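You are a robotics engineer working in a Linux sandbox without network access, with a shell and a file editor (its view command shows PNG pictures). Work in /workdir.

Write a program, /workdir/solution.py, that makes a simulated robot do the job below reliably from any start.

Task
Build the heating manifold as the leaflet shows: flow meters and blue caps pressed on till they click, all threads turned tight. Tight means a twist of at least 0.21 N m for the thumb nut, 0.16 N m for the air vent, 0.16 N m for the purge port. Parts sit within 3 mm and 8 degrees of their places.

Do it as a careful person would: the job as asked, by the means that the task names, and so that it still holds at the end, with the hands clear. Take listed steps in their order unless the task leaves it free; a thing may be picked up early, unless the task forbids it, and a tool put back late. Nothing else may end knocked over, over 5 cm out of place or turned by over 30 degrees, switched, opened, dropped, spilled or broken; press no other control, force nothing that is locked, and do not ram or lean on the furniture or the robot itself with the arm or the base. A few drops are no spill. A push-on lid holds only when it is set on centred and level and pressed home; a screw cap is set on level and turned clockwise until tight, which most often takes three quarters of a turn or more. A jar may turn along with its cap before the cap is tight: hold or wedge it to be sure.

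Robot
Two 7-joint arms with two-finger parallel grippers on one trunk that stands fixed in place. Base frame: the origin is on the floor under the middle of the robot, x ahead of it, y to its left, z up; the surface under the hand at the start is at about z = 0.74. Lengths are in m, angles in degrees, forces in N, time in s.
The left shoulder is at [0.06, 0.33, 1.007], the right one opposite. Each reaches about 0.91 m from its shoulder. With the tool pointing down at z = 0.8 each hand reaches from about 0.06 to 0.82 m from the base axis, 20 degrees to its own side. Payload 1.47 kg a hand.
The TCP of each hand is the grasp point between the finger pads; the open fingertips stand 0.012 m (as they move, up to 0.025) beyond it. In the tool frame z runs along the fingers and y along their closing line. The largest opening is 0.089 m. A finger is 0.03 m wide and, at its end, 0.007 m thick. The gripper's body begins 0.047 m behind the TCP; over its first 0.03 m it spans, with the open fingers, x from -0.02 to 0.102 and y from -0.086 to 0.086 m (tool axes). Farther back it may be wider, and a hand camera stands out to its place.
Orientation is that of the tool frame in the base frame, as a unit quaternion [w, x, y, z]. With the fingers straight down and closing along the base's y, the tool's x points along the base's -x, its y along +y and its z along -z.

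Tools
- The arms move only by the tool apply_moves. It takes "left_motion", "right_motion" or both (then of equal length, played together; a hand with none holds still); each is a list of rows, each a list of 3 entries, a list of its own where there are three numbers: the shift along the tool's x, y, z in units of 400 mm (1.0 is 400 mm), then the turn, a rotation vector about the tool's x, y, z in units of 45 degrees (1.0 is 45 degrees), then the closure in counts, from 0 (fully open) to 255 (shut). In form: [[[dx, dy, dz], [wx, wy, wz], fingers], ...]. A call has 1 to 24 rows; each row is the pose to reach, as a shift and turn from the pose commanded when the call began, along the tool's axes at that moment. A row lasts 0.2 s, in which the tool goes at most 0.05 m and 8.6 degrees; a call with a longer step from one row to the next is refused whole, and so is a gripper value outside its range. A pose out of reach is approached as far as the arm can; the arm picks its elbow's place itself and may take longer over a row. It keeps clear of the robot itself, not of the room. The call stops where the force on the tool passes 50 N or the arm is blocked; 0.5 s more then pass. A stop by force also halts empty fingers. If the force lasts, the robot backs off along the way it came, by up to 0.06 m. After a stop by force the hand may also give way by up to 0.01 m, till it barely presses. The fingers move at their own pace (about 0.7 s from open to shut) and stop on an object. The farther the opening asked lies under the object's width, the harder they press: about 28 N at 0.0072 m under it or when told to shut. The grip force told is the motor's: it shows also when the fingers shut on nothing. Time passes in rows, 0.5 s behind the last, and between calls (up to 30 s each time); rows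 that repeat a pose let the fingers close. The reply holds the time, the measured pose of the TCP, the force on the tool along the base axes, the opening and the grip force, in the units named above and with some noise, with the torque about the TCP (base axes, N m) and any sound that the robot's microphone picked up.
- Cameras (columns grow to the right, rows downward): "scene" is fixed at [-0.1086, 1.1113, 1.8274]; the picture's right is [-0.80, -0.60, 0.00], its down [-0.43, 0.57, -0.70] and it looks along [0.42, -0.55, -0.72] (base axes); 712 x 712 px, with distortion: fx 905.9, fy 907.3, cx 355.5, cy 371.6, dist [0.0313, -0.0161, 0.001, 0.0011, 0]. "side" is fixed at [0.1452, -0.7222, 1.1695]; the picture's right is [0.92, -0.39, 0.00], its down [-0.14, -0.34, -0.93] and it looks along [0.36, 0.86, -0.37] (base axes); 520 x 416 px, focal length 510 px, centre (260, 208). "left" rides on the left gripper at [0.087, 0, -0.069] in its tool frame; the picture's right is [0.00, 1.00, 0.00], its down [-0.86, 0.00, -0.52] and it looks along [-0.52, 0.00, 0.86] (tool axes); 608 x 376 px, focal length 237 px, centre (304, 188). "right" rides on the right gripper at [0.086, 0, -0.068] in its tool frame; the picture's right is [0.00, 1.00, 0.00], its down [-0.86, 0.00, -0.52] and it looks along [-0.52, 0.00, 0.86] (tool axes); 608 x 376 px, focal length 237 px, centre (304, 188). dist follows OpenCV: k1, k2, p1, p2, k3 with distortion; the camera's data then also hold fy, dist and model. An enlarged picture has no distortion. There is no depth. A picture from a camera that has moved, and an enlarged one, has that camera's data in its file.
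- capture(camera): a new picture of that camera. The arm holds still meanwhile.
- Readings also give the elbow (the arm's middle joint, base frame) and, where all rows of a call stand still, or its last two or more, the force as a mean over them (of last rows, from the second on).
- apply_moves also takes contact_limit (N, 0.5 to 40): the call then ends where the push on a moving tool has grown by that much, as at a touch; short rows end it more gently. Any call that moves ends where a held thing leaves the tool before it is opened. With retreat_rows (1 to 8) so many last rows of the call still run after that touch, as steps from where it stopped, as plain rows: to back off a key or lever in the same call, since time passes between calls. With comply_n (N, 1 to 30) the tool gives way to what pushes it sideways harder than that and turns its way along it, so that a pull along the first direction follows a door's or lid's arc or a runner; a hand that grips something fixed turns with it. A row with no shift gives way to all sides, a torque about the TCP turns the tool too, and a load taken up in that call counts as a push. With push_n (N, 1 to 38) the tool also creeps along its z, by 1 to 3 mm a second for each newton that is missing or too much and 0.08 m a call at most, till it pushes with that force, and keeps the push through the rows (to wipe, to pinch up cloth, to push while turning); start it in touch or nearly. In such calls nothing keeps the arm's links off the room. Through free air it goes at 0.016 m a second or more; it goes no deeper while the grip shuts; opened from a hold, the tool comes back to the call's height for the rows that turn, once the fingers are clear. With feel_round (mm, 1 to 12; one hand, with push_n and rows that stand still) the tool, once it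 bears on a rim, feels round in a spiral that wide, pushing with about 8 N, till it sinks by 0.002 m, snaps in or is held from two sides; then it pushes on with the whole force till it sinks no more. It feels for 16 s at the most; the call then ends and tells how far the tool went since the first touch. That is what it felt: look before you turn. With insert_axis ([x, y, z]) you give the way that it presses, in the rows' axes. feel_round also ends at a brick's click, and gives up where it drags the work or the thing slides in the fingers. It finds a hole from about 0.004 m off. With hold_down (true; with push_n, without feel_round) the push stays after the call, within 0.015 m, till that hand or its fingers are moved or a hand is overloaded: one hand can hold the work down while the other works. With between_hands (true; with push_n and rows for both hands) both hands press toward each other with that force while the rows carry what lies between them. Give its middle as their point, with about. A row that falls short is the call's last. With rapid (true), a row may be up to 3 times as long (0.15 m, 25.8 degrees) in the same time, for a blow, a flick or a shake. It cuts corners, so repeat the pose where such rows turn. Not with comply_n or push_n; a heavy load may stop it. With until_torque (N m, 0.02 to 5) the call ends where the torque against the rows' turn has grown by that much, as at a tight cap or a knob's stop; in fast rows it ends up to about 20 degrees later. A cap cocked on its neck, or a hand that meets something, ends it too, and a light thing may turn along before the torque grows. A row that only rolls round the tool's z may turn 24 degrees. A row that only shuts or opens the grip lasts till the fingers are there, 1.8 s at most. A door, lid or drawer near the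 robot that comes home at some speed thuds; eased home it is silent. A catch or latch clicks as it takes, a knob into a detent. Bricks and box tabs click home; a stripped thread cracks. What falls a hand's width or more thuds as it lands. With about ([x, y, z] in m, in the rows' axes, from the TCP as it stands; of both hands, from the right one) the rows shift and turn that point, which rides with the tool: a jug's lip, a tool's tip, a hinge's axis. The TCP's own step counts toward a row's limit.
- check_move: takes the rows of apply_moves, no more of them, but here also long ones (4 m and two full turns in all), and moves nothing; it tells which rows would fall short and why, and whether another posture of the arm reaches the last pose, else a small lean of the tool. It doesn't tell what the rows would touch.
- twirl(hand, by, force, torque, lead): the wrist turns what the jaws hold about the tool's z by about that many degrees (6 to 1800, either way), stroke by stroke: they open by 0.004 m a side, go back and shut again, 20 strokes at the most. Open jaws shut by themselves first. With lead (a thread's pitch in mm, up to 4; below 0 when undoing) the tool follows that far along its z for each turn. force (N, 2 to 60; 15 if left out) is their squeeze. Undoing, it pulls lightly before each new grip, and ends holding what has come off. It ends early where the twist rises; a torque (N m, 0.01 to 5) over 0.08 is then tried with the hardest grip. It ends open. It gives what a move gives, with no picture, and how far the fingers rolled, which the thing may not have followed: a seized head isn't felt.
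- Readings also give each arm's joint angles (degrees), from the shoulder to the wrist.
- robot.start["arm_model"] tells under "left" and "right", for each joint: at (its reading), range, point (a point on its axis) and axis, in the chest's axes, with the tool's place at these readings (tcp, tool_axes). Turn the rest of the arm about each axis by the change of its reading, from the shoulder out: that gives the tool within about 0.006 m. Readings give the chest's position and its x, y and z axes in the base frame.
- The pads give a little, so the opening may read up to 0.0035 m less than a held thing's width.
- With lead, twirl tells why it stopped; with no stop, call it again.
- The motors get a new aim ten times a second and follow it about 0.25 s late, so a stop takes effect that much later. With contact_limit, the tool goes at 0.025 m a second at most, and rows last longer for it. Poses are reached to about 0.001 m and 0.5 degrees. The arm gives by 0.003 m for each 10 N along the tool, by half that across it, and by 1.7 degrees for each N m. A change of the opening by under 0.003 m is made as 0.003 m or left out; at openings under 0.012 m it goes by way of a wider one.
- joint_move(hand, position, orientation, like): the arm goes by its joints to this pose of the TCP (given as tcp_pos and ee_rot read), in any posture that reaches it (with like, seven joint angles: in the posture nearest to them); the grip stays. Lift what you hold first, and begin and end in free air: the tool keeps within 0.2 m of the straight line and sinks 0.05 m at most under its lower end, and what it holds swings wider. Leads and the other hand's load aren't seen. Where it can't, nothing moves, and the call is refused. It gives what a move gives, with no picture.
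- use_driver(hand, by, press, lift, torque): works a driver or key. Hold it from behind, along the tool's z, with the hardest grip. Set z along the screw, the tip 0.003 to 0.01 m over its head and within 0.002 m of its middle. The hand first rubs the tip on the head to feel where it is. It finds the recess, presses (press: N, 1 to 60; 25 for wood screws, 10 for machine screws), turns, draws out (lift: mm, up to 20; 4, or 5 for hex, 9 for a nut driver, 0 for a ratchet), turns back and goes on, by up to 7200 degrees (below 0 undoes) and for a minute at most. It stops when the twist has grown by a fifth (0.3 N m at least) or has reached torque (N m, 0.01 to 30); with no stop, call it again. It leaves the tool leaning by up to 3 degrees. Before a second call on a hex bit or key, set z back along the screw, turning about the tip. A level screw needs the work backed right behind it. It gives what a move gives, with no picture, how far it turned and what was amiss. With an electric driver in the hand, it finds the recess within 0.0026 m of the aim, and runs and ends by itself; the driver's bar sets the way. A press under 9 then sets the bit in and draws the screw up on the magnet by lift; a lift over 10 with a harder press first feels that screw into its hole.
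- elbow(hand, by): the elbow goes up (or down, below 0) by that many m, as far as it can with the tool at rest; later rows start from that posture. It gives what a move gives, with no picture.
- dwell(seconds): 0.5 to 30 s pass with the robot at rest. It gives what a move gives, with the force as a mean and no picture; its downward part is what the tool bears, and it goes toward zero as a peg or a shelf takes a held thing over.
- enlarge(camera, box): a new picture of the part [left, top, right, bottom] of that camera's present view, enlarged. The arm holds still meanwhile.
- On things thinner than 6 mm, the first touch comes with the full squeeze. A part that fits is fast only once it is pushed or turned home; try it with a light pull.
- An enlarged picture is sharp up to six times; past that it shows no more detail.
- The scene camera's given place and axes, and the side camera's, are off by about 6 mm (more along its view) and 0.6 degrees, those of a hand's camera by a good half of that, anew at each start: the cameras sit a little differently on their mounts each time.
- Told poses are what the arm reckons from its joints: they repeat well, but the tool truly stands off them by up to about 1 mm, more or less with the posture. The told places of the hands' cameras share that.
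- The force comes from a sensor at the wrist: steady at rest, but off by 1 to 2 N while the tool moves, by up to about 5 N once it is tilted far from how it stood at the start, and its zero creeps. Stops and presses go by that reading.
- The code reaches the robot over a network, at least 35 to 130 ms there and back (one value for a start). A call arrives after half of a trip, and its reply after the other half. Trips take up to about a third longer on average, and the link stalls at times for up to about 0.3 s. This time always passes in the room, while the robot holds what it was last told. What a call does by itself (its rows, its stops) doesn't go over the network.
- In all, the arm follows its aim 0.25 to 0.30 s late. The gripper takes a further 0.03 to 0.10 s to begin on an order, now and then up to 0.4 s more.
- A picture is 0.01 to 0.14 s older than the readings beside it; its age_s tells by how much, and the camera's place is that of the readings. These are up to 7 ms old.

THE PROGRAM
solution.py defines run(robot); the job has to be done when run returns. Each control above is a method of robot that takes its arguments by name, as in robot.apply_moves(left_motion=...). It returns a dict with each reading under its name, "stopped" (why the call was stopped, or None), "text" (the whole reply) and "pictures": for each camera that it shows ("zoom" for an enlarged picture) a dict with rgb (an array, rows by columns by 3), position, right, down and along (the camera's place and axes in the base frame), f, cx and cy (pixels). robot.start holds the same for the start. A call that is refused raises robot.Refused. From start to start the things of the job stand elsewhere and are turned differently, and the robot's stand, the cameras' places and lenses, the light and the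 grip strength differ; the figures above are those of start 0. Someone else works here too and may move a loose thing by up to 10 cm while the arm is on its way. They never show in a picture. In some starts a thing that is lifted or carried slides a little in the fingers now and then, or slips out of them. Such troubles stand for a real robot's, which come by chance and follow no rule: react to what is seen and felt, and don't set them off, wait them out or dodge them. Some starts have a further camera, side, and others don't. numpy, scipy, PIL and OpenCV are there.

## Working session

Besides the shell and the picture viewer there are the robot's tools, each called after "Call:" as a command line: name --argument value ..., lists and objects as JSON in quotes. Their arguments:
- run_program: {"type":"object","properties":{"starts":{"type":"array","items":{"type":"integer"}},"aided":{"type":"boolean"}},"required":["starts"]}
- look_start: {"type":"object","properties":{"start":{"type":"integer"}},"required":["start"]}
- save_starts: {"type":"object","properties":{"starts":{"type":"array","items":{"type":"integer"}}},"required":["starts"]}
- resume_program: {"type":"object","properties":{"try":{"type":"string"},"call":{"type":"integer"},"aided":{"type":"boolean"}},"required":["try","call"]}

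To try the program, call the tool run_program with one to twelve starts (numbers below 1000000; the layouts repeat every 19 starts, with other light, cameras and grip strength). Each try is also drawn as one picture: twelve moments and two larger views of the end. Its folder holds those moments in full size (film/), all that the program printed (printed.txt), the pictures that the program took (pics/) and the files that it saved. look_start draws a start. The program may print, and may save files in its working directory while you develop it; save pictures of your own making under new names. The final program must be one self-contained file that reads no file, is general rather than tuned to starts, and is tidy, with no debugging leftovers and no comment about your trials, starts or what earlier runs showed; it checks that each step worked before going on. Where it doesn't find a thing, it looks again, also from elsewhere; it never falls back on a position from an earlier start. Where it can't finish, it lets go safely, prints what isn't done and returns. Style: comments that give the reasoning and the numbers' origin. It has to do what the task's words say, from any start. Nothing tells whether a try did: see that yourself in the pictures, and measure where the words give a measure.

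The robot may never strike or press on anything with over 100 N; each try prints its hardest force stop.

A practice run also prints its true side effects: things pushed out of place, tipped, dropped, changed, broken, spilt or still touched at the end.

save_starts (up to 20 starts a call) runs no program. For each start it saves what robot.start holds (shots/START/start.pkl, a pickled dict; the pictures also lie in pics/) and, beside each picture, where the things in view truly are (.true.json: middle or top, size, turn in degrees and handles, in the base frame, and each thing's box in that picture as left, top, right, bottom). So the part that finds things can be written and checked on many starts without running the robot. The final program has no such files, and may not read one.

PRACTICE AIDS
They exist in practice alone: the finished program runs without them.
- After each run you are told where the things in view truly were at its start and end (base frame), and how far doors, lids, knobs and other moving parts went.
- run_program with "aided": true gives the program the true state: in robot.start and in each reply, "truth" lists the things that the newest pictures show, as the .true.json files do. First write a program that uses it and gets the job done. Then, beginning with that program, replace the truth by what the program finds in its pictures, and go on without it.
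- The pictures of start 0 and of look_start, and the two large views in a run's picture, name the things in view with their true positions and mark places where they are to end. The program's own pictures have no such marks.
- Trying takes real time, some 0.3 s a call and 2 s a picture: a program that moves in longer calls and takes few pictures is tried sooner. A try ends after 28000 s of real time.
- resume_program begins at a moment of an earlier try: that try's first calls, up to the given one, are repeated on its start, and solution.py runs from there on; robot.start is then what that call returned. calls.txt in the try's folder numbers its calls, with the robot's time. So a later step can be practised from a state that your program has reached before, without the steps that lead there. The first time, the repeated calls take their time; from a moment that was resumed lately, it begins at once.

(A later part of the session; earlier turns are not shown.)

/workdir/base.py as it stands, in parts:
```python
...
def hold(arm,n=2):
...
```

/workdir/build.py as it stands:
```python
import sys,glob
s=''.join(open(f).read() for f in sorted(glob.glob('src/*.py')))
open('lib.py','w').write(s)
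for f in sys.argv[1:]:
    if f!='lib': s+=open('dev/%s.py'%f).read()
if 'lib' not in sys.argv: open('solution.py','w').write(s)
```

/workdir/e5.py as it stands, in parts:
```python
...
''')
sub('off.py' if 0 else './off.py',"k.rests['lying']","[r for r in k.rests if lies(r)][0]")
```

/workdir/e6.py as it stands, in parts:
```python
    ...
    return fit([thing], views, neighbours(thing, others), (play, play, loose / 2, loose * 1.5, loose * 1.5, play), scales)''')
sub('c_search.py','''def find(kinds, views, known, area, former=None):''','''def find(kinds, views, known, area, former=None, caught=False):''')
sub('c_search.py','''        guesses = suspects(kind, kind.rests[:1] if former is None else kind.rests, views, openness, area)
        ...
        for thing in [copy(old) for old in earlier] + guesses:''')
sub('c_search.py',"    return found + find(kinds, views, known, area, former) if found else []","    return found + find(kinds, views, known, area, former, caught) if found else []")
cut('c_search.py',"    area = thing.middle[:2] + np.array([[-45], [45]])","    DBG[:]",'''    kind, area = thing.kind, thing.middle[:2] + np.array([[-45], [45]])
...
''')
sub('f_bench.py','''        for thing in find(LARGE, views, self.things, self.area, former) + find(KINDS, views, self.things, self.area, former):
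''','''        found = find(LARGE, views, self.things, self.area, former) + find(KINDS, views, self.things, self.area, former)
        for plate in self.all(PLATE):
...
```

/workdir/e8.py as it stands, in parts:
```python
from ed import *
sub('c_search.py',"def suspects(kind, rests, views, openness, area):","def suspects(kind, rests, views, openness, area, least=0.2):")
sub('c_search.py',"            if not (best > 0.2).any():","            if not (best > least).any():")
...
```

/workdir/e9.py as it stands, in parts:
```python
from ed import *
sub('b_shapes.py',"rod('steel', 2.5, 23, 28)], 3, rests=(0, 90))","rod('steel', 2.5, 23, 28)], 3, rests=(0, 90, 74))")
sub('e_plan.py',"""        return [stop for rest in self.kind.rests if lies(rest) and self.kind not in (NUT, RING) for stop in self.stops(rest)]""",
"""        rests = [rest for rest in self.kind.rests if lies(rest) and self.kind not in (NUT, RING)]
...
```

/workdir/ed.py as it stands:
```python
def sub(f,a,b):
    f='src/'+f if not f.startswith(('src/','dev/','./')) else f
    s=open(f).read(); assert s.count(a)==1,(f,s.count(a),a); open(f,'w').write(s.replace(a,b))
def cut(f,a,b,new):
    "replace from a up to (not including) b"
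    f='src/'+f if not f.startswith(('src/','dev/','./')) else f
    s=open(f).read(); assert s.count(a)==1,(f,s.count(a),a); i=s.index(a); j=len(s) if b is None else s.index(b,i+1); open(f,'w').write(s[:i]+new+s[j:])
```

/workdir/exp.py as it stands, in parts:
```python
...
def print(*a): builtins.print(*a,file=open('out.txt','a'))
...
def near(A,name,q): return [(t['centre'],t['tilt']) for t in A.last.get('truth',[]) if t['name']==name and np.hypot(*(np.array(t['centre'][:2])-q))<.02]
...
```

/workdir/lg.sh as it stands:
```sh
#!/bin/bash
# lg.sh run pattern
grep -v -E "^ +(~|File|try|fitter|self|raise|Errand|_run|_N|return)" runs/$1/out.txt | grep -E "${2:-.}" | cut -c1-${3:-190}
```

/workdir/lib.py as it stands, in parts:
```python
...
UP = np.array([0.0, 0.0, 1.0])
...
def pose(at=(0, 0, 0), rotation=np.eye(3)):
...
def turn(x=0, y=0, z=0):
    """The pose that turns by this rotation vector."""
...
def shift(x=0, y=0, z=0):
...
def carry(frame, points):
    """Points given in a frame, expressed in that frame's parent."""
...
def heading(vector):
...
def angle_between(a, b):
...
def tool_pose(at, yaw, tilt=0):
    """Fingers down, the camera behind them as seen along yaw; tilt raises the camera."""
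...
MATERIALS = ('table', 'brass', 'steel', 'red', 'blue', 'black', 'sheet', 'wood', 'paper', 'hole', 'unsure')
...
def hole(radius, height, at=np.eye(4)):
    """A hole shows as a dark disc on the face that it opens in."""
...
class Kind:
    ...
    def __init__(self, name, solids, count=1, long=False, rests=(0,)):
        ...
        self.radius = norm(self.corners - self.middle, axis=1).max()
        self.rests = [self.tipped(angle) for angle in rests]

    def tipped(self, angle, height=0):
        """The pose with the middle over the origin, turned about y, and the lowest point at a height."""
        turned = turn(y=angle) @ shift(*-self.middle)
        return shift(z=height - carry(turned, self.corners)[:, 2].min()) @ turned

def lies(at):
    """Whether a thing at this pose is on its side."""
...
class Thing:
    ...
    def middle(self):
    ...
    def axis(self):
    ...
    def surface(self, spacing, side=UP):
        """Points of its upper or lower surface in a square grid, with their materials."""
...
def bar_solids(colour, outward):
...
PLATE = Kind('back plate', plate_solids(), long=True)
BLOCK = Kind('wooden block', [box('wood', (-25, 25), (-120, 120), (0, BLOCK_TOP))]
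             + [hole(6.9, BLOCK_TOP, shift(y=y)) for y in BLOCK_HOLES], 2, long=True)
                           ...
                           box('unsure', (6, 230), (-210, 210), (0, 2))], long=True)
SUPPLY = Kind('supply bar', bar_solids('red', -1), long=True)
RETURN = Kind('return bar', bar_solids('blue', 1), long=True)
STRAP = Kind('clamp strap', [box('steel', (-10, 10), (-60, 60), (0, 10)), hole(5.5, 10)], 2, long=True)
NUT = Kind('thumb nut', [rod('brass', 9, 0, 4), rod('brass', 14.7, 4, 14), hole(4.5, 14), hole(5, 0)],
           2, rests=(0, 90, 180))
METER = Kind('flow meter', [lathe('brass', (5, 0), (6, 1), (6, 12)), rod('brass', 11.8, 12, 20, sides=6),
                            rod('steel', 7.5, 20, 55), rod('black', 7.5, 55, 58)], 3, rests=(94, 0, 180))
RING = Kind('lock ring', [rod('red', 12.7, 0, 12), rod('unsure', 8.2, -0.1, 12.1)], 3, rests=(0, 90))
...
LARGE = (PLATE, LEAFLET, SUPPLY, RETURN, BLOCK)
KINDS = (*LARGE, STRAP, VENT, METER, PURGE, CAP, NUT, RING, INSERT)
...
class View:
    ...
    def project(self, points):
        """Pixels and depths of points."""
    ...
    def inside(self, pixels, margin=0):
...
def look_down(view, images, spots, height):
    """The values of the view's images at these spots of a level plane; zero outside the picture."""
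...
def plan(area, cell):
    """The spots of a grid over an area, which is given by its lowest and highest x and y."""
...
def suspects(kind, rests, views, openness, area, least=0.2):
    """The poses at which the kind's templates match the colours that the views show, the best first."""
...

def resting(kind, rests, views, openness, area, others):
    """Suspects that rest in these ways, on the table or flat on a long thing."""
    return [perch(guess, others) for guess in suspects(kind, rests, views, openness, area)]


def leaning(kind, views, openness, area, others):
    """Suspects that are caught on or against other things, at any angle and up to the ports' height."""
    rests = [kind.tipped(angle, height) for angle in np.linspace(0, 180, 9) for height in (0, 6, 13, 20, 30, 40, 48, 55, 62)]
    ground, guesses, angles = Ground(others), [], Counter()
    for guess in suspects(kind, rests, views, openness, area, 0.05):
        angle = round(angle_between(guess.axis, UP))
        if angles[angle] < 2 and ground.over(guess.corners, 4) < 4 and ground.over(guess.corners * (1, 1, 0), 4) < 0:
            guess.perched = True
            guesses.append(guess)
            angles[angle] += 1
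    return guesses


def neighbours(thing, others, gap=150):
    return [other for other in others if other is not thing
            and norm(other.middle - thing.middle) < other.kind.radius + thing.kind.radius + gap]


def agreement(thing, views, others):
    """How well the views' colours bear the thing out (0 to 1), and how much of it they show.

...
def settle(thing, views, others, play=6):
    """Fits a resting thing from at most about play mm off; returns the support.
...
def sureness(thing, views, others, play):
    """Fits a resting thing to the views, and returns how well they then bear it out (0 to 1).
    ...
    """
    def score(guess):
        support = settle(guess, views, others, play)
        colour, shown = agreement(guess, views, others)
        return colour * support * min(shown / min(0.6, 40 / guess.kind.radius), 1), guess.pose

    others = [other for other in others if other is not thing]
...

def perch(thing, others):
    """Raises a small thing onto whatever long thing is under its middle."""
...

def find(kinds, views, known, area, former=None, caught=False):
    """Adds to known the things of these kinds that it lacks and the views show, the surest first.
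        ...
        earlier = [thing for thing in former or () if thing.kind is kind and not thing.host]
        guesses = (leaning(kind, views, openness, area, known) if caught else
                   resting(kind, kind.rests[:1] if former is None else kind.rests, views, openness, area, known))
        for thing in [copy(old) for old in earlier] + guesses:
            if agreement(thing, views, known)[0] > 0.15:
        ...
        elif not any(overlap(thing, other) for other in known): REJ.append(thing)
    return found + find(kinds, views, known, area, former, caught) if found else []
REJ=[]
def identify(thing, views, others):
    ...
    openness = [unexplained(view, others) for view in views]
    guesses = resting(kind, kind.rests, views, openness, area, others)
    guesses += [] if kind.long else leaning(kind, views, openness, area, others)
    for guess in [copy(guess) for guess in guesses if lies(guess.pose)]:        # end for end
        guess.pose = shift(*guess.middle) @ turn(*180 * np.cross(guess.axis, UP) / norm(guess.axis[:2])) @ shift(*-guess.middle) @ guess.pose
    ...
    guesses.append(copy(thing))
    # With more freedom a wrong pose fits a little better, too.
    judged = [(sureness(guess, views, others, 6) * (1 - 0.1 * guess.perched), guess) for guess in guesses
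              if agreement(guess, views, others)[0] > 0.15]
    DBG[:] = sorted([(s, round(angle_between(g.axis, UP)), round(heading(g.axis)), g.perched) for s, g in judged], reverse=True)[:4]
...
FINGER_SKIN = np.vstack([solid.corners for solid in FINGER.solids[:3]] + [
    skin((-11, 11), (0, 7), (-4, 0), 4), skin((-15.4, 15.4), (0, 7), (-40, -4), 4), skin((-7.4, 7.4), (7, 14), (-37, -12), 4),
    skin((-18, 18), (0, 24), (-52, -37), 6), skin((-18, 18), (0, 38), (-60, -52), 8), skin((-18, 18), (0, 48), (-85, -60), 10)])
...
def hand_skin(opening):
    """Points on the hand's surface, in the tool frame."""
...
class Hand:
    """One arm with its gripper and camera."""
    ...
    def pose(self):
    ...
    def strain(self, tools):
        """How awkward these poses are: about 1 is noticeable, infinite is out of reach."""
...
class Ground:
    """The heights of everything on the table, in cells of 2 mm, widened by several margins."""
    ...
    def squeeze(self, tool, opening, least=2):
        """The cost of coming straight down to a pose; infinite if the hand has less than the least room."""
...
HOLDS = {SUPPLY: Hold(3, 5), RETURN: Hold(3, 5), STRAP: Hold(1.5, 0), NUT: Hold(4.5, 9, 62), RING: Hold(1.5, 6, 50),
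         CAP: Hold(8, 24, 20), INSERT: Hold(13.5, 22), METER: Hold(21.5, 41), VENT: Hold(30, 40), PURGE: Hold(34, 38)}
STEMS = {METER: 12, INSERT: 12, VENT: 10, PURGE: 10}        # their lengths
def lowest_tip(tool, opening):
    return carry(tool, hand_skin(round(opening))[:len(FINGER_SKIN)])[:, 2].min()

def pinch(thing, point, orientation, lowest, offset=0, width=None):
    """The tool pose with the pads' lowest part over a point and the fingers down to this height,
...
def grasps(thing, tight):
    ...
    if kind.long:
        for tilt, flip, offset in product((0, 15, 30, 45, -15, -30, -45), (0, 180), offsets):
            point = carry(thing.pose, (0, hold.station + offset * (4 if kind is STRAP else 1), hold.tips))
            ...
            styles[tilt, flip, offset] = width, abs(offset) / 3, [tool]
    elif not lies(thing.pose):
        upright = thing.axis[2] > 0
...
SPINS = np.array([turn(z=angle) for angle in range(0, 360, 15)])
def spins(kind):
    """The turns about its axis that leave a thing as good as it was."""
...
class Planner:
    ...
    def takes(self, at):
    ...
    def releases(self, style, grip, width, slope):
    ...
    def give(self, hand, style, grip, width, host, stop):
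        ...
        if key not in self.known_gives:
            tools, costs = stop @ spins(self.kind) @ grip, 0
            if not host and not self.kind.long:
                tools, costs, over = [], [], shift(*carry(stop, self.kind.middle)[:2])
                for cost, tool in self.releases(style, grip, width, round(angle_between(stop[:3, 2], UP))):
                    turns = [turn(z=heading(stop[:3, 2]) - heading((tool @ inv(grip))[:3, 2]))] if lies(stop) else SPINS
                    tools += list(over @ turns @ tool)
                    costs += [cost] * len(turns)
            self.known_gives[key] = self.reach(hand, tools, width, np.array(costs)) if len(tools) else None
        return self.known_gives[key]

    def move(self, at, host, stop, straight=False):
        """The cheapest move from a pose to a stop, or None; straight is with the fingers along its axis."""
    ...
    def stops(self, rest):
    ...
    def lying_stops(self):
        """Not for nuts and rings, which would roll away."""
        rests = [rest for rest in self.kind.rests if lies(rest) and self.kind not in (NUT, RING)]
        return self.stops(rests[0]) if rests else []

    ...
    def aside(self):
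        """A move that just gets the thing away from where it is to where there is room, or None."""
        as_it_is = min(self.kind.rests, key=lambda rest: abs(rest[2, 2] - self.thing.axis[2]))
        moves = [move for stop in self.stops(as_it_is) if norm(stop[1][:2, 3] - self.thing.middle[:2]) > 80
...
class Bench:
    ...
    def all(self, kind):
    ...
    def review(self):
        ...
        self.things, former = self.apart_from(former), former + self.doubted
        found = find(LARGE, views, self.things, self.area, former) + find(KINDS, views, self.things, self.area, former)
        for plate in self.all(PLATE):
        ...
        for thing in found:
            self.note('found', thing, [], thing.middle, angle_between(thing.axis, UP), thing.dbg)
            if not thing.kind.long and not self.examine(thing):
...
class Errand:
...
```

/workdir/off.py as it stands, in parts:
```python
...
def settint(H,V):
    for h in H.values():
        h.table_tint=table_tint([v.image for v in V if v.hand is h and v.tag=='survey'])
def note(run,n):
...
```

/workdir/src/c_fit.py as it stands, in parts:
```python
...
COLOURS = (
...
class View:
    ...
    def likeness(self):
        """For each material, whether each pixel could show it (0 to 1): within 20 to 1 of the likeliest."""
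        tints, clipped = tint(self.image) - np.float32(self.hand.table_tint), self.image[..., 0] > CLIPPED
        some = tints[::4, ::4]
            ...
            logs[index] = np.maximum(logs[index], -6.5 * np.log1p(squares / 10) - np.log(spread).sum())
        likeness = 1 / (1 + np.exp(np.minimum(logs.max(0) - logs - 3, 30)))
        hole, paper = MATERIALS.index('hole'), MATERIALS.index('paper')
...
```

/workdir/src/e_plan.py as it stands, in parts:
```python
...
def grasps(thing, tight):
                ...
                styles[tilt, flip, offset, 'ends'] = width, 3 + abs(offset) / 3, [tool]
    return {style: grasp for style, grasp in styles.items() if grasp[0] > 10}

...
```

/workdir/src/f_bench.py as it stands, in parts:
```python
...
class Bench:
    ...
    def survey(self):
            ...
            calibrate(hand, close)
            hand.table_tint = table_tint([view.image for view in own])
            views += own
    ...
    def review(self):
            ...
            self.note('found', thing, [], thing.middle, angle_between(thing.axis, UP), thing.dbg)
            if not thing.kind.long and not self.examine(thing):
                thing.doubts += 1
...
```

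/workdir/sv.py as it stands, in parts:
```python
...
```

```bash
cd /workdir
grep -n "def table_tint" -A8 src/c_fit.py; cat > t39.py <<'EOF'
from off import *
class R:
    def __init__(s,k): s.start=pickle.load(open('shots/%d/start.pkl'%k,'rb'))
def tt(views):
    spots=plan([(250,-300),(650,700)],8)
    colours=np.vstack([look_down(v,[v.image],spots,0)[0].reshape(-1,3) for v in views])
    colours=colours[colours.min(1)>0]; tints=tint(colours); c=np.median(tints,0)
    for w in (0.2,0.1,0.05): near=norm((tints-c)*(1,1,.2),axis=1)<w; c=np.median(tints[near],0)
    return c,near.mean(),(colours[near]>240).mean(0),np.median(colours[near],0)
if __name__=='__main__':
  rows=[]
  for k in [43]+list(range(2000,2059)):
    r=R(k)
    for side in('left','right'):
        h=Hand(r,side); v=View(r.start['pictures'][side],h); c,n,cl,m=tt([v])
        raw=np.asarray(r.start['pictures'][side]['rgb'],np.float32)
        noise=np.median(abs(raw[...,1]-cv2.GaussianBlur(raw[...,1],(0,0),2)))
        rows.append((k,side=='right',*c,n,*cl,noise,h.focal))
  A=np.array(rows); np.set_printoptions(precision=3,linewidth=200,suppress=True)
  print(np.percentile(A[:,2:],[0,5,50,95,100],axis=0))
  for j in (2,3,4,6,9): o=np.argsort(A[:,j]); print(j,[(int(A[i,0]),int(A[i,1]),round(A[i,j],2)) for i in (*o[:3],*o[-3:])])
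  np.save('casts.npy',A)
EOF
python3 t39.py | sed 's/np.float64//g'
```

```text
31:def table_tint(images):
32-    """The table's colour in a camera's pictures: the middle one of their tan pixels."""
33-    colours = np.vstack([image[::4, ::4].reshape(-1, 3) for image in images])
34-    tints = tint(colours)
35-    tan = (abs(tints - (0.15, -0.35, 5.2)) < (0.15, 0.17, 0.5)).all(1)
36-    return np.r_[np.median(tints[tan & (colours[:, 0] < CLIPPED), 0]), np.median(tints[tan, 1:], 0)]
37-
38-
39-class View:
[[ -0.077  -0.399   4.968   0.37    0.      0.      0.      0.785 237.3  ]
 [  0.073  -0.324   5.043   0.458   0.      0.      0.      1.036 237.3  ]
 [  0.128  -0.271   5.194   0.548   0.      0.      0.      1.597 237.3  ]
 [  0.188  -0.214   5.329   0.653   0.206   0.      0.      2.441 237.3  ]
 [  0.291  -0.175   5.4     0.701   0.632   0.002   0.      2.663 237.3  ]]
2 [(43, 0, (-0.08)), (2047, 1, (0.04)), (2049, 0, (0.06)), (2018, 0, (0.2)), (2037, 1, (0.24)), (2003, 0, (0.29))]
3 [(2003, 0, (-0.4)), (2037, 1, (-0.35)), (2052, 1, (-0.34)), (43, 0, (-0.19)), (2047, 1, (-0.18)), (2012, 0, (-0.17))]
4 [(2010, 0, (4.97)), (2016, 0, (5.01)), (2029, 1, (5.02)), (2049, 0, (5.35)), (2028, 0, (5.35)), (2022, 0, (5.4))]
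6 [(43, 0, (0.0)), (43, 1, (0.0)), (2000, 0, (0.0)), (2037, 1, (0.36)), (2027, 0, (0.38)), (2028, 0, (0.63))]
9 [(2001, 1, (0.79)), (2029, 1, (0.92)), (2033, 1, (0.95)), (2051, 0, (2.59)), (2048, 0, (2.61)), (2000, 0, (2.66))]
```

```bash
cd /workdir && cat > e10.py <<'EOF'
from ed import *
cut('c_fit.py',"def table_tint(images):","class View:",'''def table_tint(views):
    """The table's colour in a camera's pictures: the commonest one in front of the robot."""
    spots = plan([(250, -300), (650, 700)], 8)
    colours = np.vstack([look_down(view, [view.image], spots, 0)[0].reshape(-1, 3) for view in views])
    colours = colours[colours.min(1) > 0]
    tints = near = tint(colours)
    for width in (0.2, 0.1, 0.06):
        chosen = norm((tints - np.median(near, 0)) * (1, 1, 0.2), axis=1) < width
        near = tints[chosen]
    unclipped = colours[chosen, 0] <= max(CLIPPED, np.percentile(colours[chosen, 0], 5))
    return np.r_[np.median(near[unclipped, 0]), np.median(near[:, 1:], 0)]


''')
cut('c_fit.py',"        tints, clipped = tint(self.image)","        likeness = 1 /",'''        tints, clipped = tint(self.image) - np.float32(self.hand.table_tint), self.image > CLIPPED
        some = tints[::4, ::4]
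        table = (norm(some[..., :2], axis=2) < 0.04) | (clipped[::4, ::4, 0] & (abs(some[..., 1]) < 0.03))
        if table.mean() > 0.05:
            tints[..., 2] -= np.median(some[table, 2])      # each picture is exposed anew
        # Where a channel is clipped, a tint may truly be higher or lower than it shows.
        higher, lower = clipped[..., [0, 2, 1]], clipped[..., [1, 1, 1]] & (True, True, False)
        logs = np.full((len(MATERIALS), *tints.shape[:2]), -99, np.float32)
        for material, mean, spread in COLOURS:
            gaps = (tints - np.float32(mean)) / np.float32(spread)
            squares = (gaps ** 2 * ~np.where(gaps < 0, higher, lower)).sum(2)
            index = MATERIALS.index(material)
            logs[index] = np.maximum(logs[index], -6.5 * np.log1p(squares / 10) - np.log(spread).sum())
''')
sub('f_bench.py',"table_tint([view.image for view in own])","table_tint(own)")
sub('./off.py',"table_tint([v.image for v in V if v.hand is h and v.tag=='survey'])","table_tint([v for v in V if v.hand is h and v.tag=='survey'])")
EOF
python3 e10.py && cat > t40.py <<'EOF'
from t39 import *
PAL=np.array([(120,190,220),(0,160,200),(255,255,255),(0,0,255),(255,0,0),(0,0,0),(110,110,110),(60,110,170),(200,255,200)],np.uint8)
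ims=[]
for k,side in((43,'left'),(2003,'left'),(2028,'left'),(2010,'left')):
    r=R(k); h=Hand(r,side); v=View(r.start['pictures'][side],h); h.table_tint=table_tint([v]); print(h.table_tint)
    L=v.likeness[:8]; ims.append(np.vstack([np.asarray(r.start['pictures'][side]['rgb'])[:250,:,::-1],PAL[L.argmax(0)][:250]]))
cv2.imwrite('v/a.png',np.vstack([np.hstack(ims[:2]),np.hstack(ims[2:])]))
EOF
python3 t40.py
```

```text
[-0.08 -0.19  5.32]
[ 0.29 -0.4   5.1 ]
[ 0.2  -0.31  5.35]
[ 0.15 -0.29  4.97]
```

View /workdir/v/a.png

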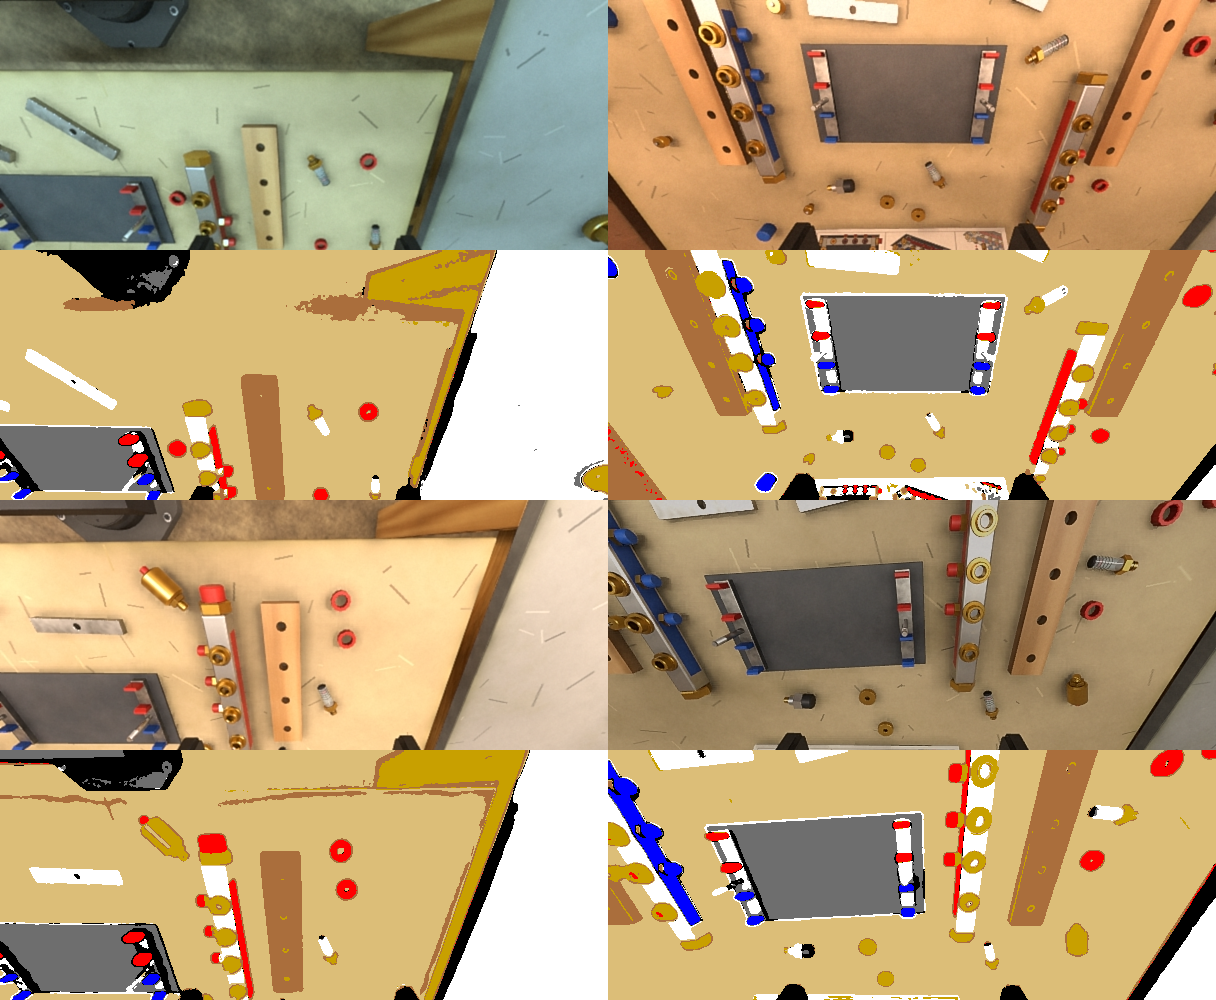

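```bash
cd /workdir && ./lg.sh 029_start42 . 200 | grep -A22 -m1 DROP | grep -v -E "heard|group"; echo; ./lg.sh 029_start1 . 200 | sed -n '4,40p' | grep -v -E "heard|bear|down"; python3 sv.py 029_start42 -32 32 029_start1 -31 31 2>&1 | tail -1
```

```text
115 DROP clamp strap 14 17 [487.1 316.   94.3]
118 TROUBLE  the clamp strap slipped out of the left hand
144 review  n023 n030
144 gone 
144 restored strap [515.6 317.1  53.4] 1
144 plan strap left [515.6 317.1  53.4] 12.80 back plate [515.6 317.1] [0, 0] 20
150 look strap n031 0.16 (0.25 0.95) [ 0.7 -3.  -0. ]
152 TROUBLE  the clamp strap is not where it was
178 review  n032 n039
178 gone 
178 restored strap [515.6 317.1  53.4] 2
178 plan strap left [515.6 317.1  53.4] 5.14 None [430. 410.] [-30, -30] 20
184 look strap n040 0.18 (0.30 0.92) [-6.9 -3.   0. ]
189 TROUBLE  the clamp strap is not between the fingers, which shut to 8 mm
214 review  n041 n048
214 gone 
214 plan strap left [396.2  79.5   5. ] 12.99 back plate [515.6 317.1] [0, 0] 20
221 look strap n049 0.00 (0.00 1.00) [ 2.9  0.2 -0. ]
223 TROUBLE  the clamp strap is not where it was
253 review  n050 n057

51 look bar n011 0.48 (0.69 0.51) [-0.4  0.4 -0. ] TRUE [1.2 0.7 0. ] tilt 0/0
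56 hold bar n012 0.79 1.35 -1.00 1.4:0.58 1.3:0.58 1.5:0.53 2.9:0.52 TRUE [ 1.1 -0.1  1. ] tilt 0/0
60 hold bar n013 0.72 0.67 -1.00 0.7:0.34 1.0:0.33 2.4:0.31 3.0:0.29 TRUE [-0.3  0.1  2.1] tilt 1/0
60 line bar 0.06 [-0.1 -0.7 -0.1]
64 hold bar n014 0.67 6.47 -1.00 6.5:0.40 6.3:0.40 7.1:0.39 8.4:0.38 TRUE [ 4.5 -0.   4. ] tilt 2/0
66 hold bar n015 0.68 0.95 -1.00 0.9:0.42 2.0:0.42 1.5:0.41 2.3:0.39 TRUE [ 4.7  0.5 -2.4] tilt 2/1
66 line bar 1 [0. 0. 0.]
76 TROUBLE  the back plate is not where it was
102 review  n016 n023
102 gone  (back plate [404.5 170.4  37.1]) (supply bar [464.7 405.3  24. ]) (return bar [407.7 -59.2  24. ]) (clamp strap [254.2 145.5   5. ]) (clamp strap [244.5 326.7   5. ])
102 found plate [360.8  89.   37. ] 0.00 0.49
102 found bar [469.4 404.8  24. ] 0.00 0.46
102 found bar [411.1 -78.2  24. ] 0.00 0.40
102 found strap [231.1 330.1   5. ] 0.00 0.62
102 found strap [239.1 139.5   5. ] 0.00 0.62
102 plan bar left [469.4 404.8  24. ] 4.07 back plate [320.5  76.2] [0, 0] 32.40
108 look bar n024 0.47 (0.67 0.49) [-0.5  0.5 -0. ] TRUE [ 1.1 -0.3  0. ] tilt 0/0
113 hold bar n025 0.80 -0.14 -1.00 -0.1:0.60 -0.2:0.59 -0.3:0.57 1.3:0.51 TRUE [0.8 0.4 0.1] tilt 0/0
113 DROP supply bar 5 16 [432.6 322.4  52. ]
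116 TROUBLE  the supply bar slipped out of the left hand
142 review  n026 n033
142 gone  (thumb nut [565.8 293.6   7.1])
142 found bar [439.7 330.4  24. ] 0.00 0.25
142 plan bar left [411.1 -78.2  24. ] 7.93 None [580. 560.] [15, 15] 32.40
147 look bar n034 0.47 (0.64 0.77) [-0.   0.1 -0. ] TRUE [1.1 0.5 0.3] tilt 0/0
152 hold bar n035 0.80 0.05 -1.00 0.0:0.51 -0.1:0.51 -0.0:0.51 -0.2:0.51 TRUE [ 1.1 -0.1  0.5] tilt 0/0
156 hold bar n036 0.81 -0.04 -1.00 -0.0:0.56 -0.1:0.56 0.0:0.56 0.1:0.56 TRUE [ 0.6  0.7 -0.4] tilt 0/0
156 line bar 1 [0. 0. 0.]
164 rests bar n037 0.51 False [ 0.6  0.2 -0. ] TRUE [ 0.7 -0.   0.2] tilt 0/0
164 plan bar left [439.7 330.4  24. ] 8.09 back plate [320.5  76.2] [0, 0] 32.40
167 look bar n038 0.00 (0.01 0.97) [-44.8  19.6  -0. ]
169 TROUBLE  the supply bar is not where it was
194 review  n039 n046
```

```bash
cd /workdir && python3 sv.py 029_start42 -23 -31 029_start1 -26 -29
```

```text
(no output)
```

View /workdir/v/a.png

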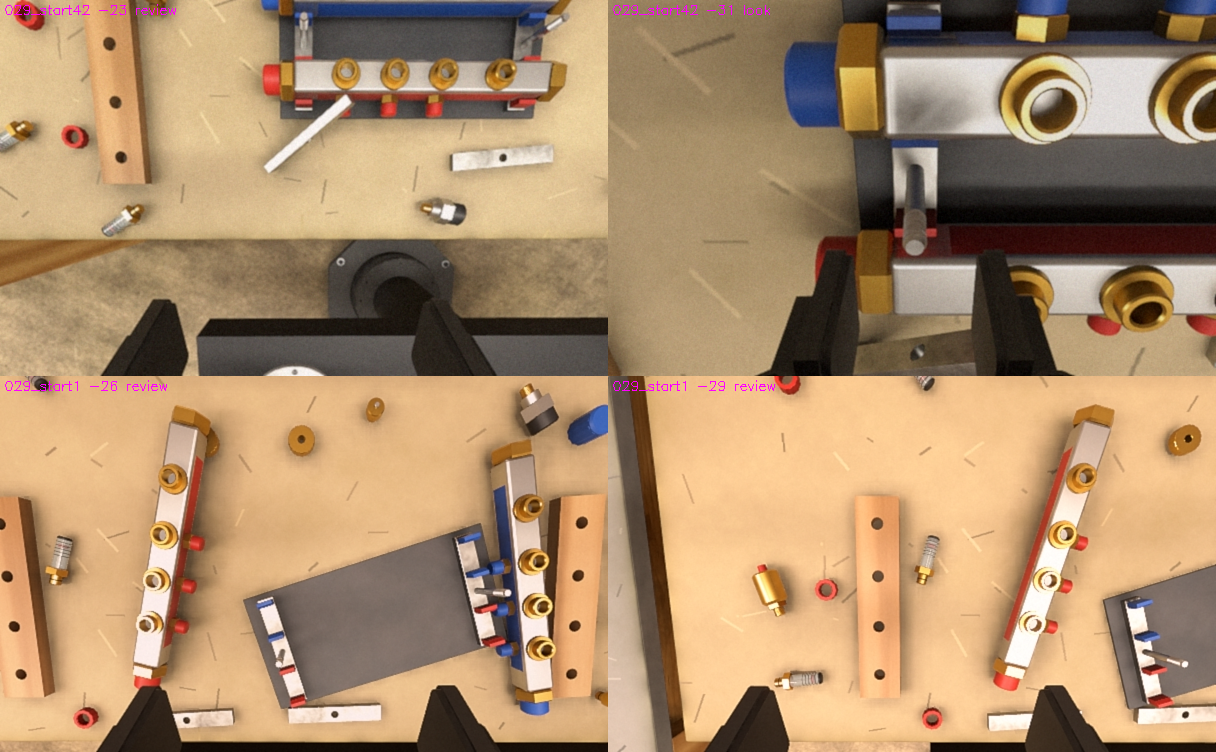

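```bash
cd /workdir && cat > e11.py <<'EOF'
from ed import *
sub('b_shapes.py','''        self.rests = [self.tipped(angle) for angle in rests]

    def tipped(self, angle, height=0):
        """The pose with the middle over the origin, turned about y, and the lowest point at a height."""
        turned = turn(y=angle) @ shift(*-self.middle)
''','''        self.rolls, self.rests = rests, [self.tipped(angle) for angle in rests]

    def tipped(self, roll, pitch=0, height=0):
        """The pose with the middle over the origin, turned about y and x, and the lowest point at a height."""
        turned = turn(x=pitch) @ turn(y=roll) @ shift(*-self.middle)
''')
sub('b_shapes.py',"bar_solids('red', -1), long=True)","bar_solids('red', -1), long=True, rests=(0, 60))")
sub('b_shapes.py',"bar_solids('blue', 1), long=True)","bar_solids('blue', 1), long=True, rests=(0, -60))")
sub('b_shapes.py',"hole(5.5, 10)], 2, long=True)","hole(5.5, 10), hole(5.5, 0)],\n             2, long=True, rests=(0, 90))")
cut('c_search.py',"def resting(","def neighbours(",'''def resting(kind, rests, views, openness, area, others):
    """Suspects that rest in these ways, on the table or flat on a long thing."""
    return [perch(guess, others) for guess in suspects(kind, rests, views, openness, area)]


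def leaning(kind, views, openness, area, others):
    """Suspects that are caught on or against other things, up to the ports' height: two for each slant."""
    if kind not in HOLDS:
        return []
    if kind.long:
        pitches = np.degrees(np.arcsin(np.array([0, 14, -14, 30, -30, 50, -50]) / (kind.high - kind.low)[1]))
        ways = product(kind.rolls, pitches, (0, 5, 16, 33, 48))
    else:
        ways = product(np.linspace(0, 180, 9), [0], (0, 6, 13, 20, 30, 40, 48, 55, 62))
    ground, guesses, slants = Ground(others), [], Counter()
    for guess in suspects(kind, [kind.tipped(*way) for way in ways], views, openness, area, 0.05):
        slant = tuple(guess.pose[2, :3].round(2))
        if slants[slant] < 2 and ground.over(guess.surface(5, -UP)[0], 4) < 5:
            guess.perched = True
            guesses.append(guess)
            slants[slant] += 1
    return guesses[:16]


''')
sub('c_search.py','''        return colour * support * min(shown / min(0.6, 40 / guess.kind.radius), 1), guess.pose
''','''        return colour * support * min(shown / min(0.6, 40 / guess.kind.radius), 1), guess.pose
''')
cut('c_search.py',"    def score(guess):","def perch(",'''    def score(at):
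        guess = copy(thing)
        guess.pose = at
        support = settle(guess, views, others, play)
        colour, shown = agreement(guess, views, others)
        return colour * support * min(shown / min(0.6, 40 / guess.kind.radius), 1), guess.pose

    others = [other for other in others if other is not thing]
    scores = [score(thing.pose)]
    for pitch in {SUPPLY: (-50, 50), RETURN: (-50, 50), BLOCK: (-60, 60)}.get(thing.kind, ()):
        scores.append(score(scores[0][1] @ shift(y=pitch)))
    best, thing.pose = max(scores, key=lambda pair: pair[0])
    return best * (0.9 if thing.perched else 1)     # with more freedom a wrong pose fits a little better, too


''')
sub('c_search.py',"def find(kinds, views, known, area, former=None, caught=False):","def find(kinds, views, known, area, former=None):")
sub('c_search.py','''        guesses = (leaning(kind, views, openness, area, known) if caught else
                   resting(kind, kind.rests[:1] if former is None else kind.rests, views, openness, area, known))
''','''        guesses = resting(kind, kind.rests[:1] if former is None else kind.rests, views, openness, area, known)
        guesses += [] if former is None else leaning(kind, views, openness, area, known)
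''')
sub('c_search.py',"former, caught) if found","former) if found")
sub('c_search.py',"    guesses = resting(kind, kind.rests, views, openness, area, others)\n    guesses += [] if kind.long else leaning(kind, views, openness, area, others)\n",
"    guesses = resting(kind, kind.rests, views, openness, area, others) + leaning(kind, views, openness, area, others)\n")
sub('c_search.py','''    # With more freedom a wrong pose fits a little better, too.
    judged = [(sureness(guess, views, others, 6) * (1 - 0.1 * guess.perched), guess) for guess in guesses
              if agreement(guess, views, others)[0] > 0.15]''','''    judged = [(sureness(guess, views, others, 6), guess) for guess in guesses if agreement(guess, views, others)[0] > 0.15]''')
cut('f_bench.py',"        found = find(LARGE, views, self.things, self.area, former)","            self.note('found', thing",'''        for thing in find(LARGE, views, self.things, self.area, former) + find(KINDS, views, self.things, self.area, former):
''')
cut('e_plan.py',"        for tilt, flip, offset in product((0, 15, 30, 45, -15, -30, -45), (0, 180), offsets):","    elif not lies(thing.pose):",
'''        faces = ((0, 20), (90, 10), (-90, 10)) if kind is STRAP else ((0, 32.4),)
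        for (roll, width), tilt, flip, offset in product(faces, (0, 15, 30, 45, -15, -30, -45), (90, 270), offsets):
            point = 0, hold.station + offset * (4 if kind is STRAP else 1)
            tool, _ = pinch(thing, point, tool_pose((0, 0, 0), flip, tilt), hold.tips - kind.low[2], width=width)
            styles[tilt, flip, offset, roll] = width, abs(offset) / 3, [thing.pose @ inv(kind.tipped(roll)) @ tool]
''')
sub('e_plan.py',"[:len(FINGER_SKIN)])","[:2 * len(FINGER_SKIN)])")
cut('e_plan.py',"            tools, costs = stop @ spins(self.kind) @ grip, 0","            self.known_gives[key] =",'''            tools, costs = stop @ spins(self.kind) @ grip, 0
            if not host and self.kind.long and lies(grip):      # held on its edge: from 40 degrees it falls flat
                tools = [stop @ spin @ self.kind.tipped(roll) @ grip for spin in spins(self.kind) for roll in (40, -40)]
                tools = [shift(z=max(1.1 - lowest_tip(tool, width + 7), 0)) @ tool for tool in tools]
            elif not host and not self.kind.long:
                tools, costs, over = [], [], shift(*carry(stop, self.kind.middle)[:2])
                for cost, tool in self.releases(style, grip, width, round(angle_between(stop[:3, 2], UP))):
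                    turns = [turn(z=heading(stop[:3, 2]) - heading((tool @ inv(grip))[:3, 2]))] if lies(stop) else SPINS
                    tools += list(over @ turns @ tool)
                    costs += [cost] * len(turns)
''')
sub('e_plan.py','''        """Not for nuts and rings, which would roll away."""
        rests = [rest for rest in self.kind.rests if lies(rest) and self.kind not in (NUT, RING)]
''','''        """Not for long things, which gain nothing by it, or for nuts and rings, which would roll away."""
        rests = [rest for rest in self.kind.rests if lies(rest) and not self.kind.long and self.kind not in (NUT, RING)]
''')
sub('e_plan.py',"as_it_is = min(self.kind.rests, key=lambda rest: abs(rest[2, 2] - self.thing.axis[2]))",
"as_it_is = min(self.kind.rests[:1 if self.kind.long else None], key=lambda rest: abs(rest[2, 2] - self.thing.axis[2]))")
EOF
python3 e11.py && cat > t41.py <<'EOF'
from t23 import *
import lib
def case(run,n0,kind,step,drop=lambda k:False):
    V=[note(run,n)[0] for n in range(n0,n0+8)]; _,K,_,d=note(run,n0); K=[k for k in K if not drop(k)]
    t0=time.time(); lib.REJ[:]=[]; F=find([kind],V,K,d['area'],[])
    print([(f.middle,round(f.dbg,2),round(angle_between(f.axis,UP)),f.perched) for f in F],[(f.middle,round(f.dbg,2)) for f in lib.REJ[:3]],'%.1fs'%(time.time()-t0))
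    print('  true',{(tuple(x['centre']),x['tilt']) for n in range(n0,n0+8) for x in note(run,n)[3]['truth'] if x['name']==kind.name})
    B=mk(K)
    for k in K:
        if k.host and k.host.kind is not BLOCK: k.step=True
    t0=time.time()
    try:
        t,m=B.choose(step,B.all(step.host)[0]); print('  ',t.kind.name,t.middle,m.cost,m.width,m.take.tool[:3,2],m.give.tool[:3,2:].T,m.stop[:3,3],time.time()-t0)
    except Trouble as e: print(e,time.time()-t0)
    return V,F
if __name__=='__main__':
    V,F=case('029_start42',23,STRAP,STEPS[2]); a=overlay(V[0],F)
    V,F=case('029_start1',26,SUPPLY,STEPS[0],lambda k:k.kind is NUT and k.middle[1]>280); b=overlay(V[0],F)
    case('027_start28',82,METER,STEPS[7])
    cv2.imwrite('v/a.png',np.hstack([a,b]))
EOF
python3 t41.py | sed 's/np.float64//g'
```

```text
[(array([417.86, 309.74,  37.99]), (0.31), 89, True)] [(array([394.47,  79.03,  24.79]), (0.16)), (array([394.71,  79.53,  24.99]), (0.14))] 12.0s
  true {((0.415, 0.314, 0.772), 88), ((0.395, 0.079, 0.745), 0)}
   clamp strap [396.22  79.54   5.  ] 4.989421125957307 20 [ 0. -0. -1.] [[  0.     0.    -1.  ]
 [515.64 317.11  74.78]] [515.64 317.12  48.33] 0.42592549324035645
[(array([439.8 , 333.68,  31.49]), (0.43), 3, True)] [] 10.6s
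  true {((0.429, 0.329, 0.771), 3)}
   return bar [411.11 -78.24  24.03] 7.926900053380116 32.4 [ 0.25  0.05 -0.97] [[  0.     0.26  -0.97]
 [580.   555.27  47.7 ]] [580.   560.    18.01] 0.17268705368041992
[(array([463.64, 141.55,  18.51]), (0.5), 112, True)] [(array([325.87, 610.58,  29.  ]), (0.13)), (array([326.43, 609.83,  29.24]), (0.13)), (array([658.4 , 830.85,  27.31]), (0.12))] 9.4s
  true {((0.464, 0.142, 0.757), 112), ((0.497, 0.301, 0.819), 0)}
there is no way to get at the flow meter 1.0222783088684082
```

```bash
cd /workdir && sed -i 's/if not thing.kind.long and not self.examine(thing):/if thing.kind not in LARGE and not self.examine(thing):/' src/f_bench.py && cat > t42.py <<'EOF'
from t41 import *
V=[note('029_start42',n)[0] for n in range(23,31)]; _,K,_,d=note('029_start42',23)
F=find([STRAP],V,K,d['area'],[])[0]; B=mk(K); print(F.pose)
O=[k for k in K if k is not F]
print([ (v.inside(v.project(F.middle)[0])) for v in V]); g=copy(F); print(sureness(g,V,O,6),g.middle,agreement(g,V,O))
for tight in(False,True):
    P=B.planner(F,tight); T=P.takes(F.pose); print(tight,len(T),[(h.side,s,round(t.cost,1)) for h,s,w,c,t in T][:8])
    for h,s,w,c,t in T[:1]:
        grip=inv(F.pose)@t.tool; print(grip,lies(grip)); stop=P.stops(STRAP.rests[0])[0][1]
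        for roll in(40,-40):
            tool=stop@STRAP.tipped(roll)@grip; tool=shift(z=max(1.1-lowest_tip(tool,w+7),0))@tool; print(tool[:3,2:].T,h.strain(tool),P.ground.squeeze(tool,w+7),carry(tool,hand_skin(w+7))[:,2].min())
cv2.imwrite('v/a.png',np.hstack([overlay(V[0],[F]),overlay(V[3],[F])]))
EOF
python3 t42.py | sed 's/np.float64//g'
```

```text
[[  0.2    0.56  -0.81 421.89]
 [ -0.31  -0.74  -0.59 312.7 ]
 [ -0.93   0.37   0.02  37.87]
 [  0.     0.     0.     1.  ]]
[np.True_, np.True_, np.True_, np.True_, np.False_, np.False_, np.True_, np.True_]
0.3073474682244511 [417.88 309.71  38.01] ((0.4871273841972225), (4.938639598963286))
False 0 []
True 0 []
```

```bash
cd /workdir && sed -i 's/for style, grasp in styles.items() if grasp\[0\] > 10}/for style, grasp in styles.items() if grasp[0] >= 10}/' src/e_plan.py && python3 t42.py | sed 's/np.float64//g' | tail -22
```

```text
 [ -0.93   0.37   0.02  37.87]
 [  0.     0.     0.     1.  ]]
[np.True_, np.True_, np.True_, np.True_, np.False_, np.False_, np.True_, np.True_]
0.3073474682244511 [417.88 309.71  38.01] ((0.4871273841972225), (4.938639598963286))
False 13 [('left', (0, 90, 0, 90), (1.1)), ('left', (0, 270, 0, 90), (1.5)), ('left', (15, 90, 0, 90), (1.5)), ('left', (15, 270, 0, 90), (2.8)), ('left', (30, 90, 0, 90), (2.0)), ('left', (30, 270, 0, 90), (4.3)), ('left', (45, 90, 0, 90), (2.5)), ('right', (45, 90, 0, 90), (2.9))]
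[[  0.    -0.     1.   -16.37]
 [ -1.     0.     0.     0.  ]
 [ -0.    -1.    -0.     5.  ]
 [  0.     0.     0.     1.  ]] True
[[  0.     0.77  -0.64]
 [330.   197.46  29.57]] 1.4341894822069778 inf 1.0999999999999979
[[  0.     0.77   0.64]
 [330.   197.46  82.98]] inf inf -164.84865397593097
True 64 [('left', (0, 90, 0, 90), (1.1)), ('left', (0, 90, -5, 90), (0.6)), ('left', (0, 90, 5, 90), (2.2)), ('left', (0, 90, -9, 90), (0.6)), ('left', (0, 90, 9, 90), (24.8)), ('left', (0, 270, 0, 90), (1.5)), ('left', (0, 270, -5, 90), (1.2)), ('left', (0, 270, 5, 90), (2.5))]
[[  0.    -0.     1.   -16.37]
 [ -1.     0.     0.     0.  ]
 [ -0.    -1.    -0.     5.  ]
 [  0.     0.     0.     1.  ]] True
[[  0.     0.77  -0.64]
 [330.   197.46  29.57]] 1.4341894822069778 inf 1.0999999999999979
[[  0.     0.77   0.64]
 [330.   197.46  82.98]] inf inf -164.84865397593097
```

View /workdir/v/a.png

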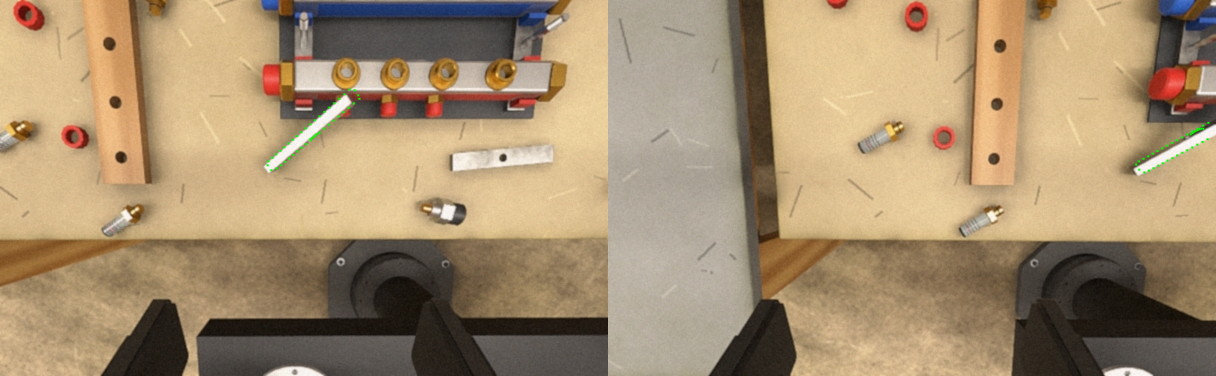

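```bash
cd /workdir && python3 t41.py | sed 's/np.float64//g' | sed -n 3,4p; cat > t43.py <<'EOF'
# which resting places on / beside the assembly have no grasp
from t23 import *
def trial(a):
    kind,upto,n=NAME[a[0]],a[1],a[2]; rng=np.random.default_rng(upto)
    P=Thing(PLATE,shift(470,230)); K=[P]
    for s in STEPS[:upto]:
        h=[k for k in K if k.kind is s.host][0]; t=Thing(s.kind,h.pose@s.seat); t.host=h; t.step=s; K.append(t)
    G=Ground(K); bad=[]; N=0
    while N<n:
        x,y=rng.uniform(-105,105),rng.uniform(-175,175); rest=kind.rests[rng.integers(len(kind.rests))] if rng.random()<.5 else [r for r in kind.rests if lies(r)][0] if kind in STEMS else kind.rests[0]
        t=Thing(kind,shift(470+x,230+y)@turn(z=rng.uniform(0,360))@rest)
        if abs(x)<75 and abs(y)<150: t.pose=shift(z=4.6)@t.pose; t.perched=True
        u=t.surface(2,-UP)[0]
        if G.over(u,0)<-0.2 or G.over(u,14)>-5: continue
        N+=1; B=mk(K+[t,Thing(RING,shift(250,-200)),Thing(RING,shift(700,-200)),Thing(RING,shift(700,650)),Thing(RING,shift(250,650))])
        if not B.planner(t,True).takes(t.pose): bad.append((round(x),round(y),round(angle_between(t.axis,UP)),round(heading(t.axis))))
    print(kind.name,len(bad),'/',n,bad,flush=True)
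if __name__=='__main__': Pool(2).map(trial,[('thumb nut',4,25),('flow meter',7,25),('lock ring',10,25),('valve insert',13,25),('valve cap',16,25),('purge port',18,25),('air vent',19,25)],1)
EOF
time python3 t43.py
```

```text
   clamp strap [417.86 309.74  37.99] 7.165135746270908 10 [ 0.05 -0.11 -0.99] [[  0.34  -0.71  -0.62]
 [319.83 369.91  30.37]] [330.   360.     0.05] 1.094369649887085
flow meter 10 / 25 [(-7, -69, 180, 92), (-13, -91, 180, 35), (9, -39, 94, -100), (11, 94, 180, -98), (5, 81, 0, 0), (-7, 42, 94, -116), (-1, 65, 94, -48), (-5, 9, 94, 73), (-95, 57, 94, -82), (-11, 150, 0, 0)]
thumb nut 3 / 25 [(93, 58, 90, 179), (74, -50, 0, 0), (-9, -88, 0, 0)]
valve insert 17 / 25 [(-99, 35, 90, 42), (94, 131, 74, -169), (-16, -14, 0, 0), (1, 3, 90, 135), (-4, 12, 90, -89), (-13, 29, 90, 149), (-92, -112, 90, -33), (6, -79, 74, 33), (-5, -49, 90, -66), (4, 79, 90, -50), (1, 58, 90, 141), (-7, -5, 90, -1), (5, -64, 90, -10), (-68, -89, 0, 0), (8, -64, 90, -52), (-4, -39, 90, -74), (10, -23, 90, -174)]
lock ring 9 / 25 [(-10, -80, 0, 0), (3, -77, 0, 0), (11, -65, 0, 0), (8, -50, 0, 0), (95, 4, 90, 11), (72, -98, 0, 0), (-11, 57, 0, 0), (23, 170, 90, -62), (-2, 60, 0, 0)]
valve cap 7 / 25 [(5, 93, 0, 0), (-93, 108, 90, -53), (3, 86, 90, 124), (3, -60, 0, 0), (3, -17, 90, 61), (-95, -1, 90, 45), (-9, 11, 180, 104)]
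purge port 9 / 25 [(-3, 79, 90, -104), (10, 86, 180, -170), (-75, 4, 180, -174), (-5, -79, 180, -147), (3, -53, 90, 142), (73, -57, 180, -94), (-5, 50, 90, -41), (15, -159, 90, 178), (-3, 36, 90, 105)]
air vent 5 / 25 [(1, 51, 90, -122), (-8, -21, 90, 64), (-4, 85, 0, 0), (-4, 78, 0, 0), (-10, -26, 90, -74)]
real	0m24.976s
user	0m43.342s
sys	0m0.679s
```

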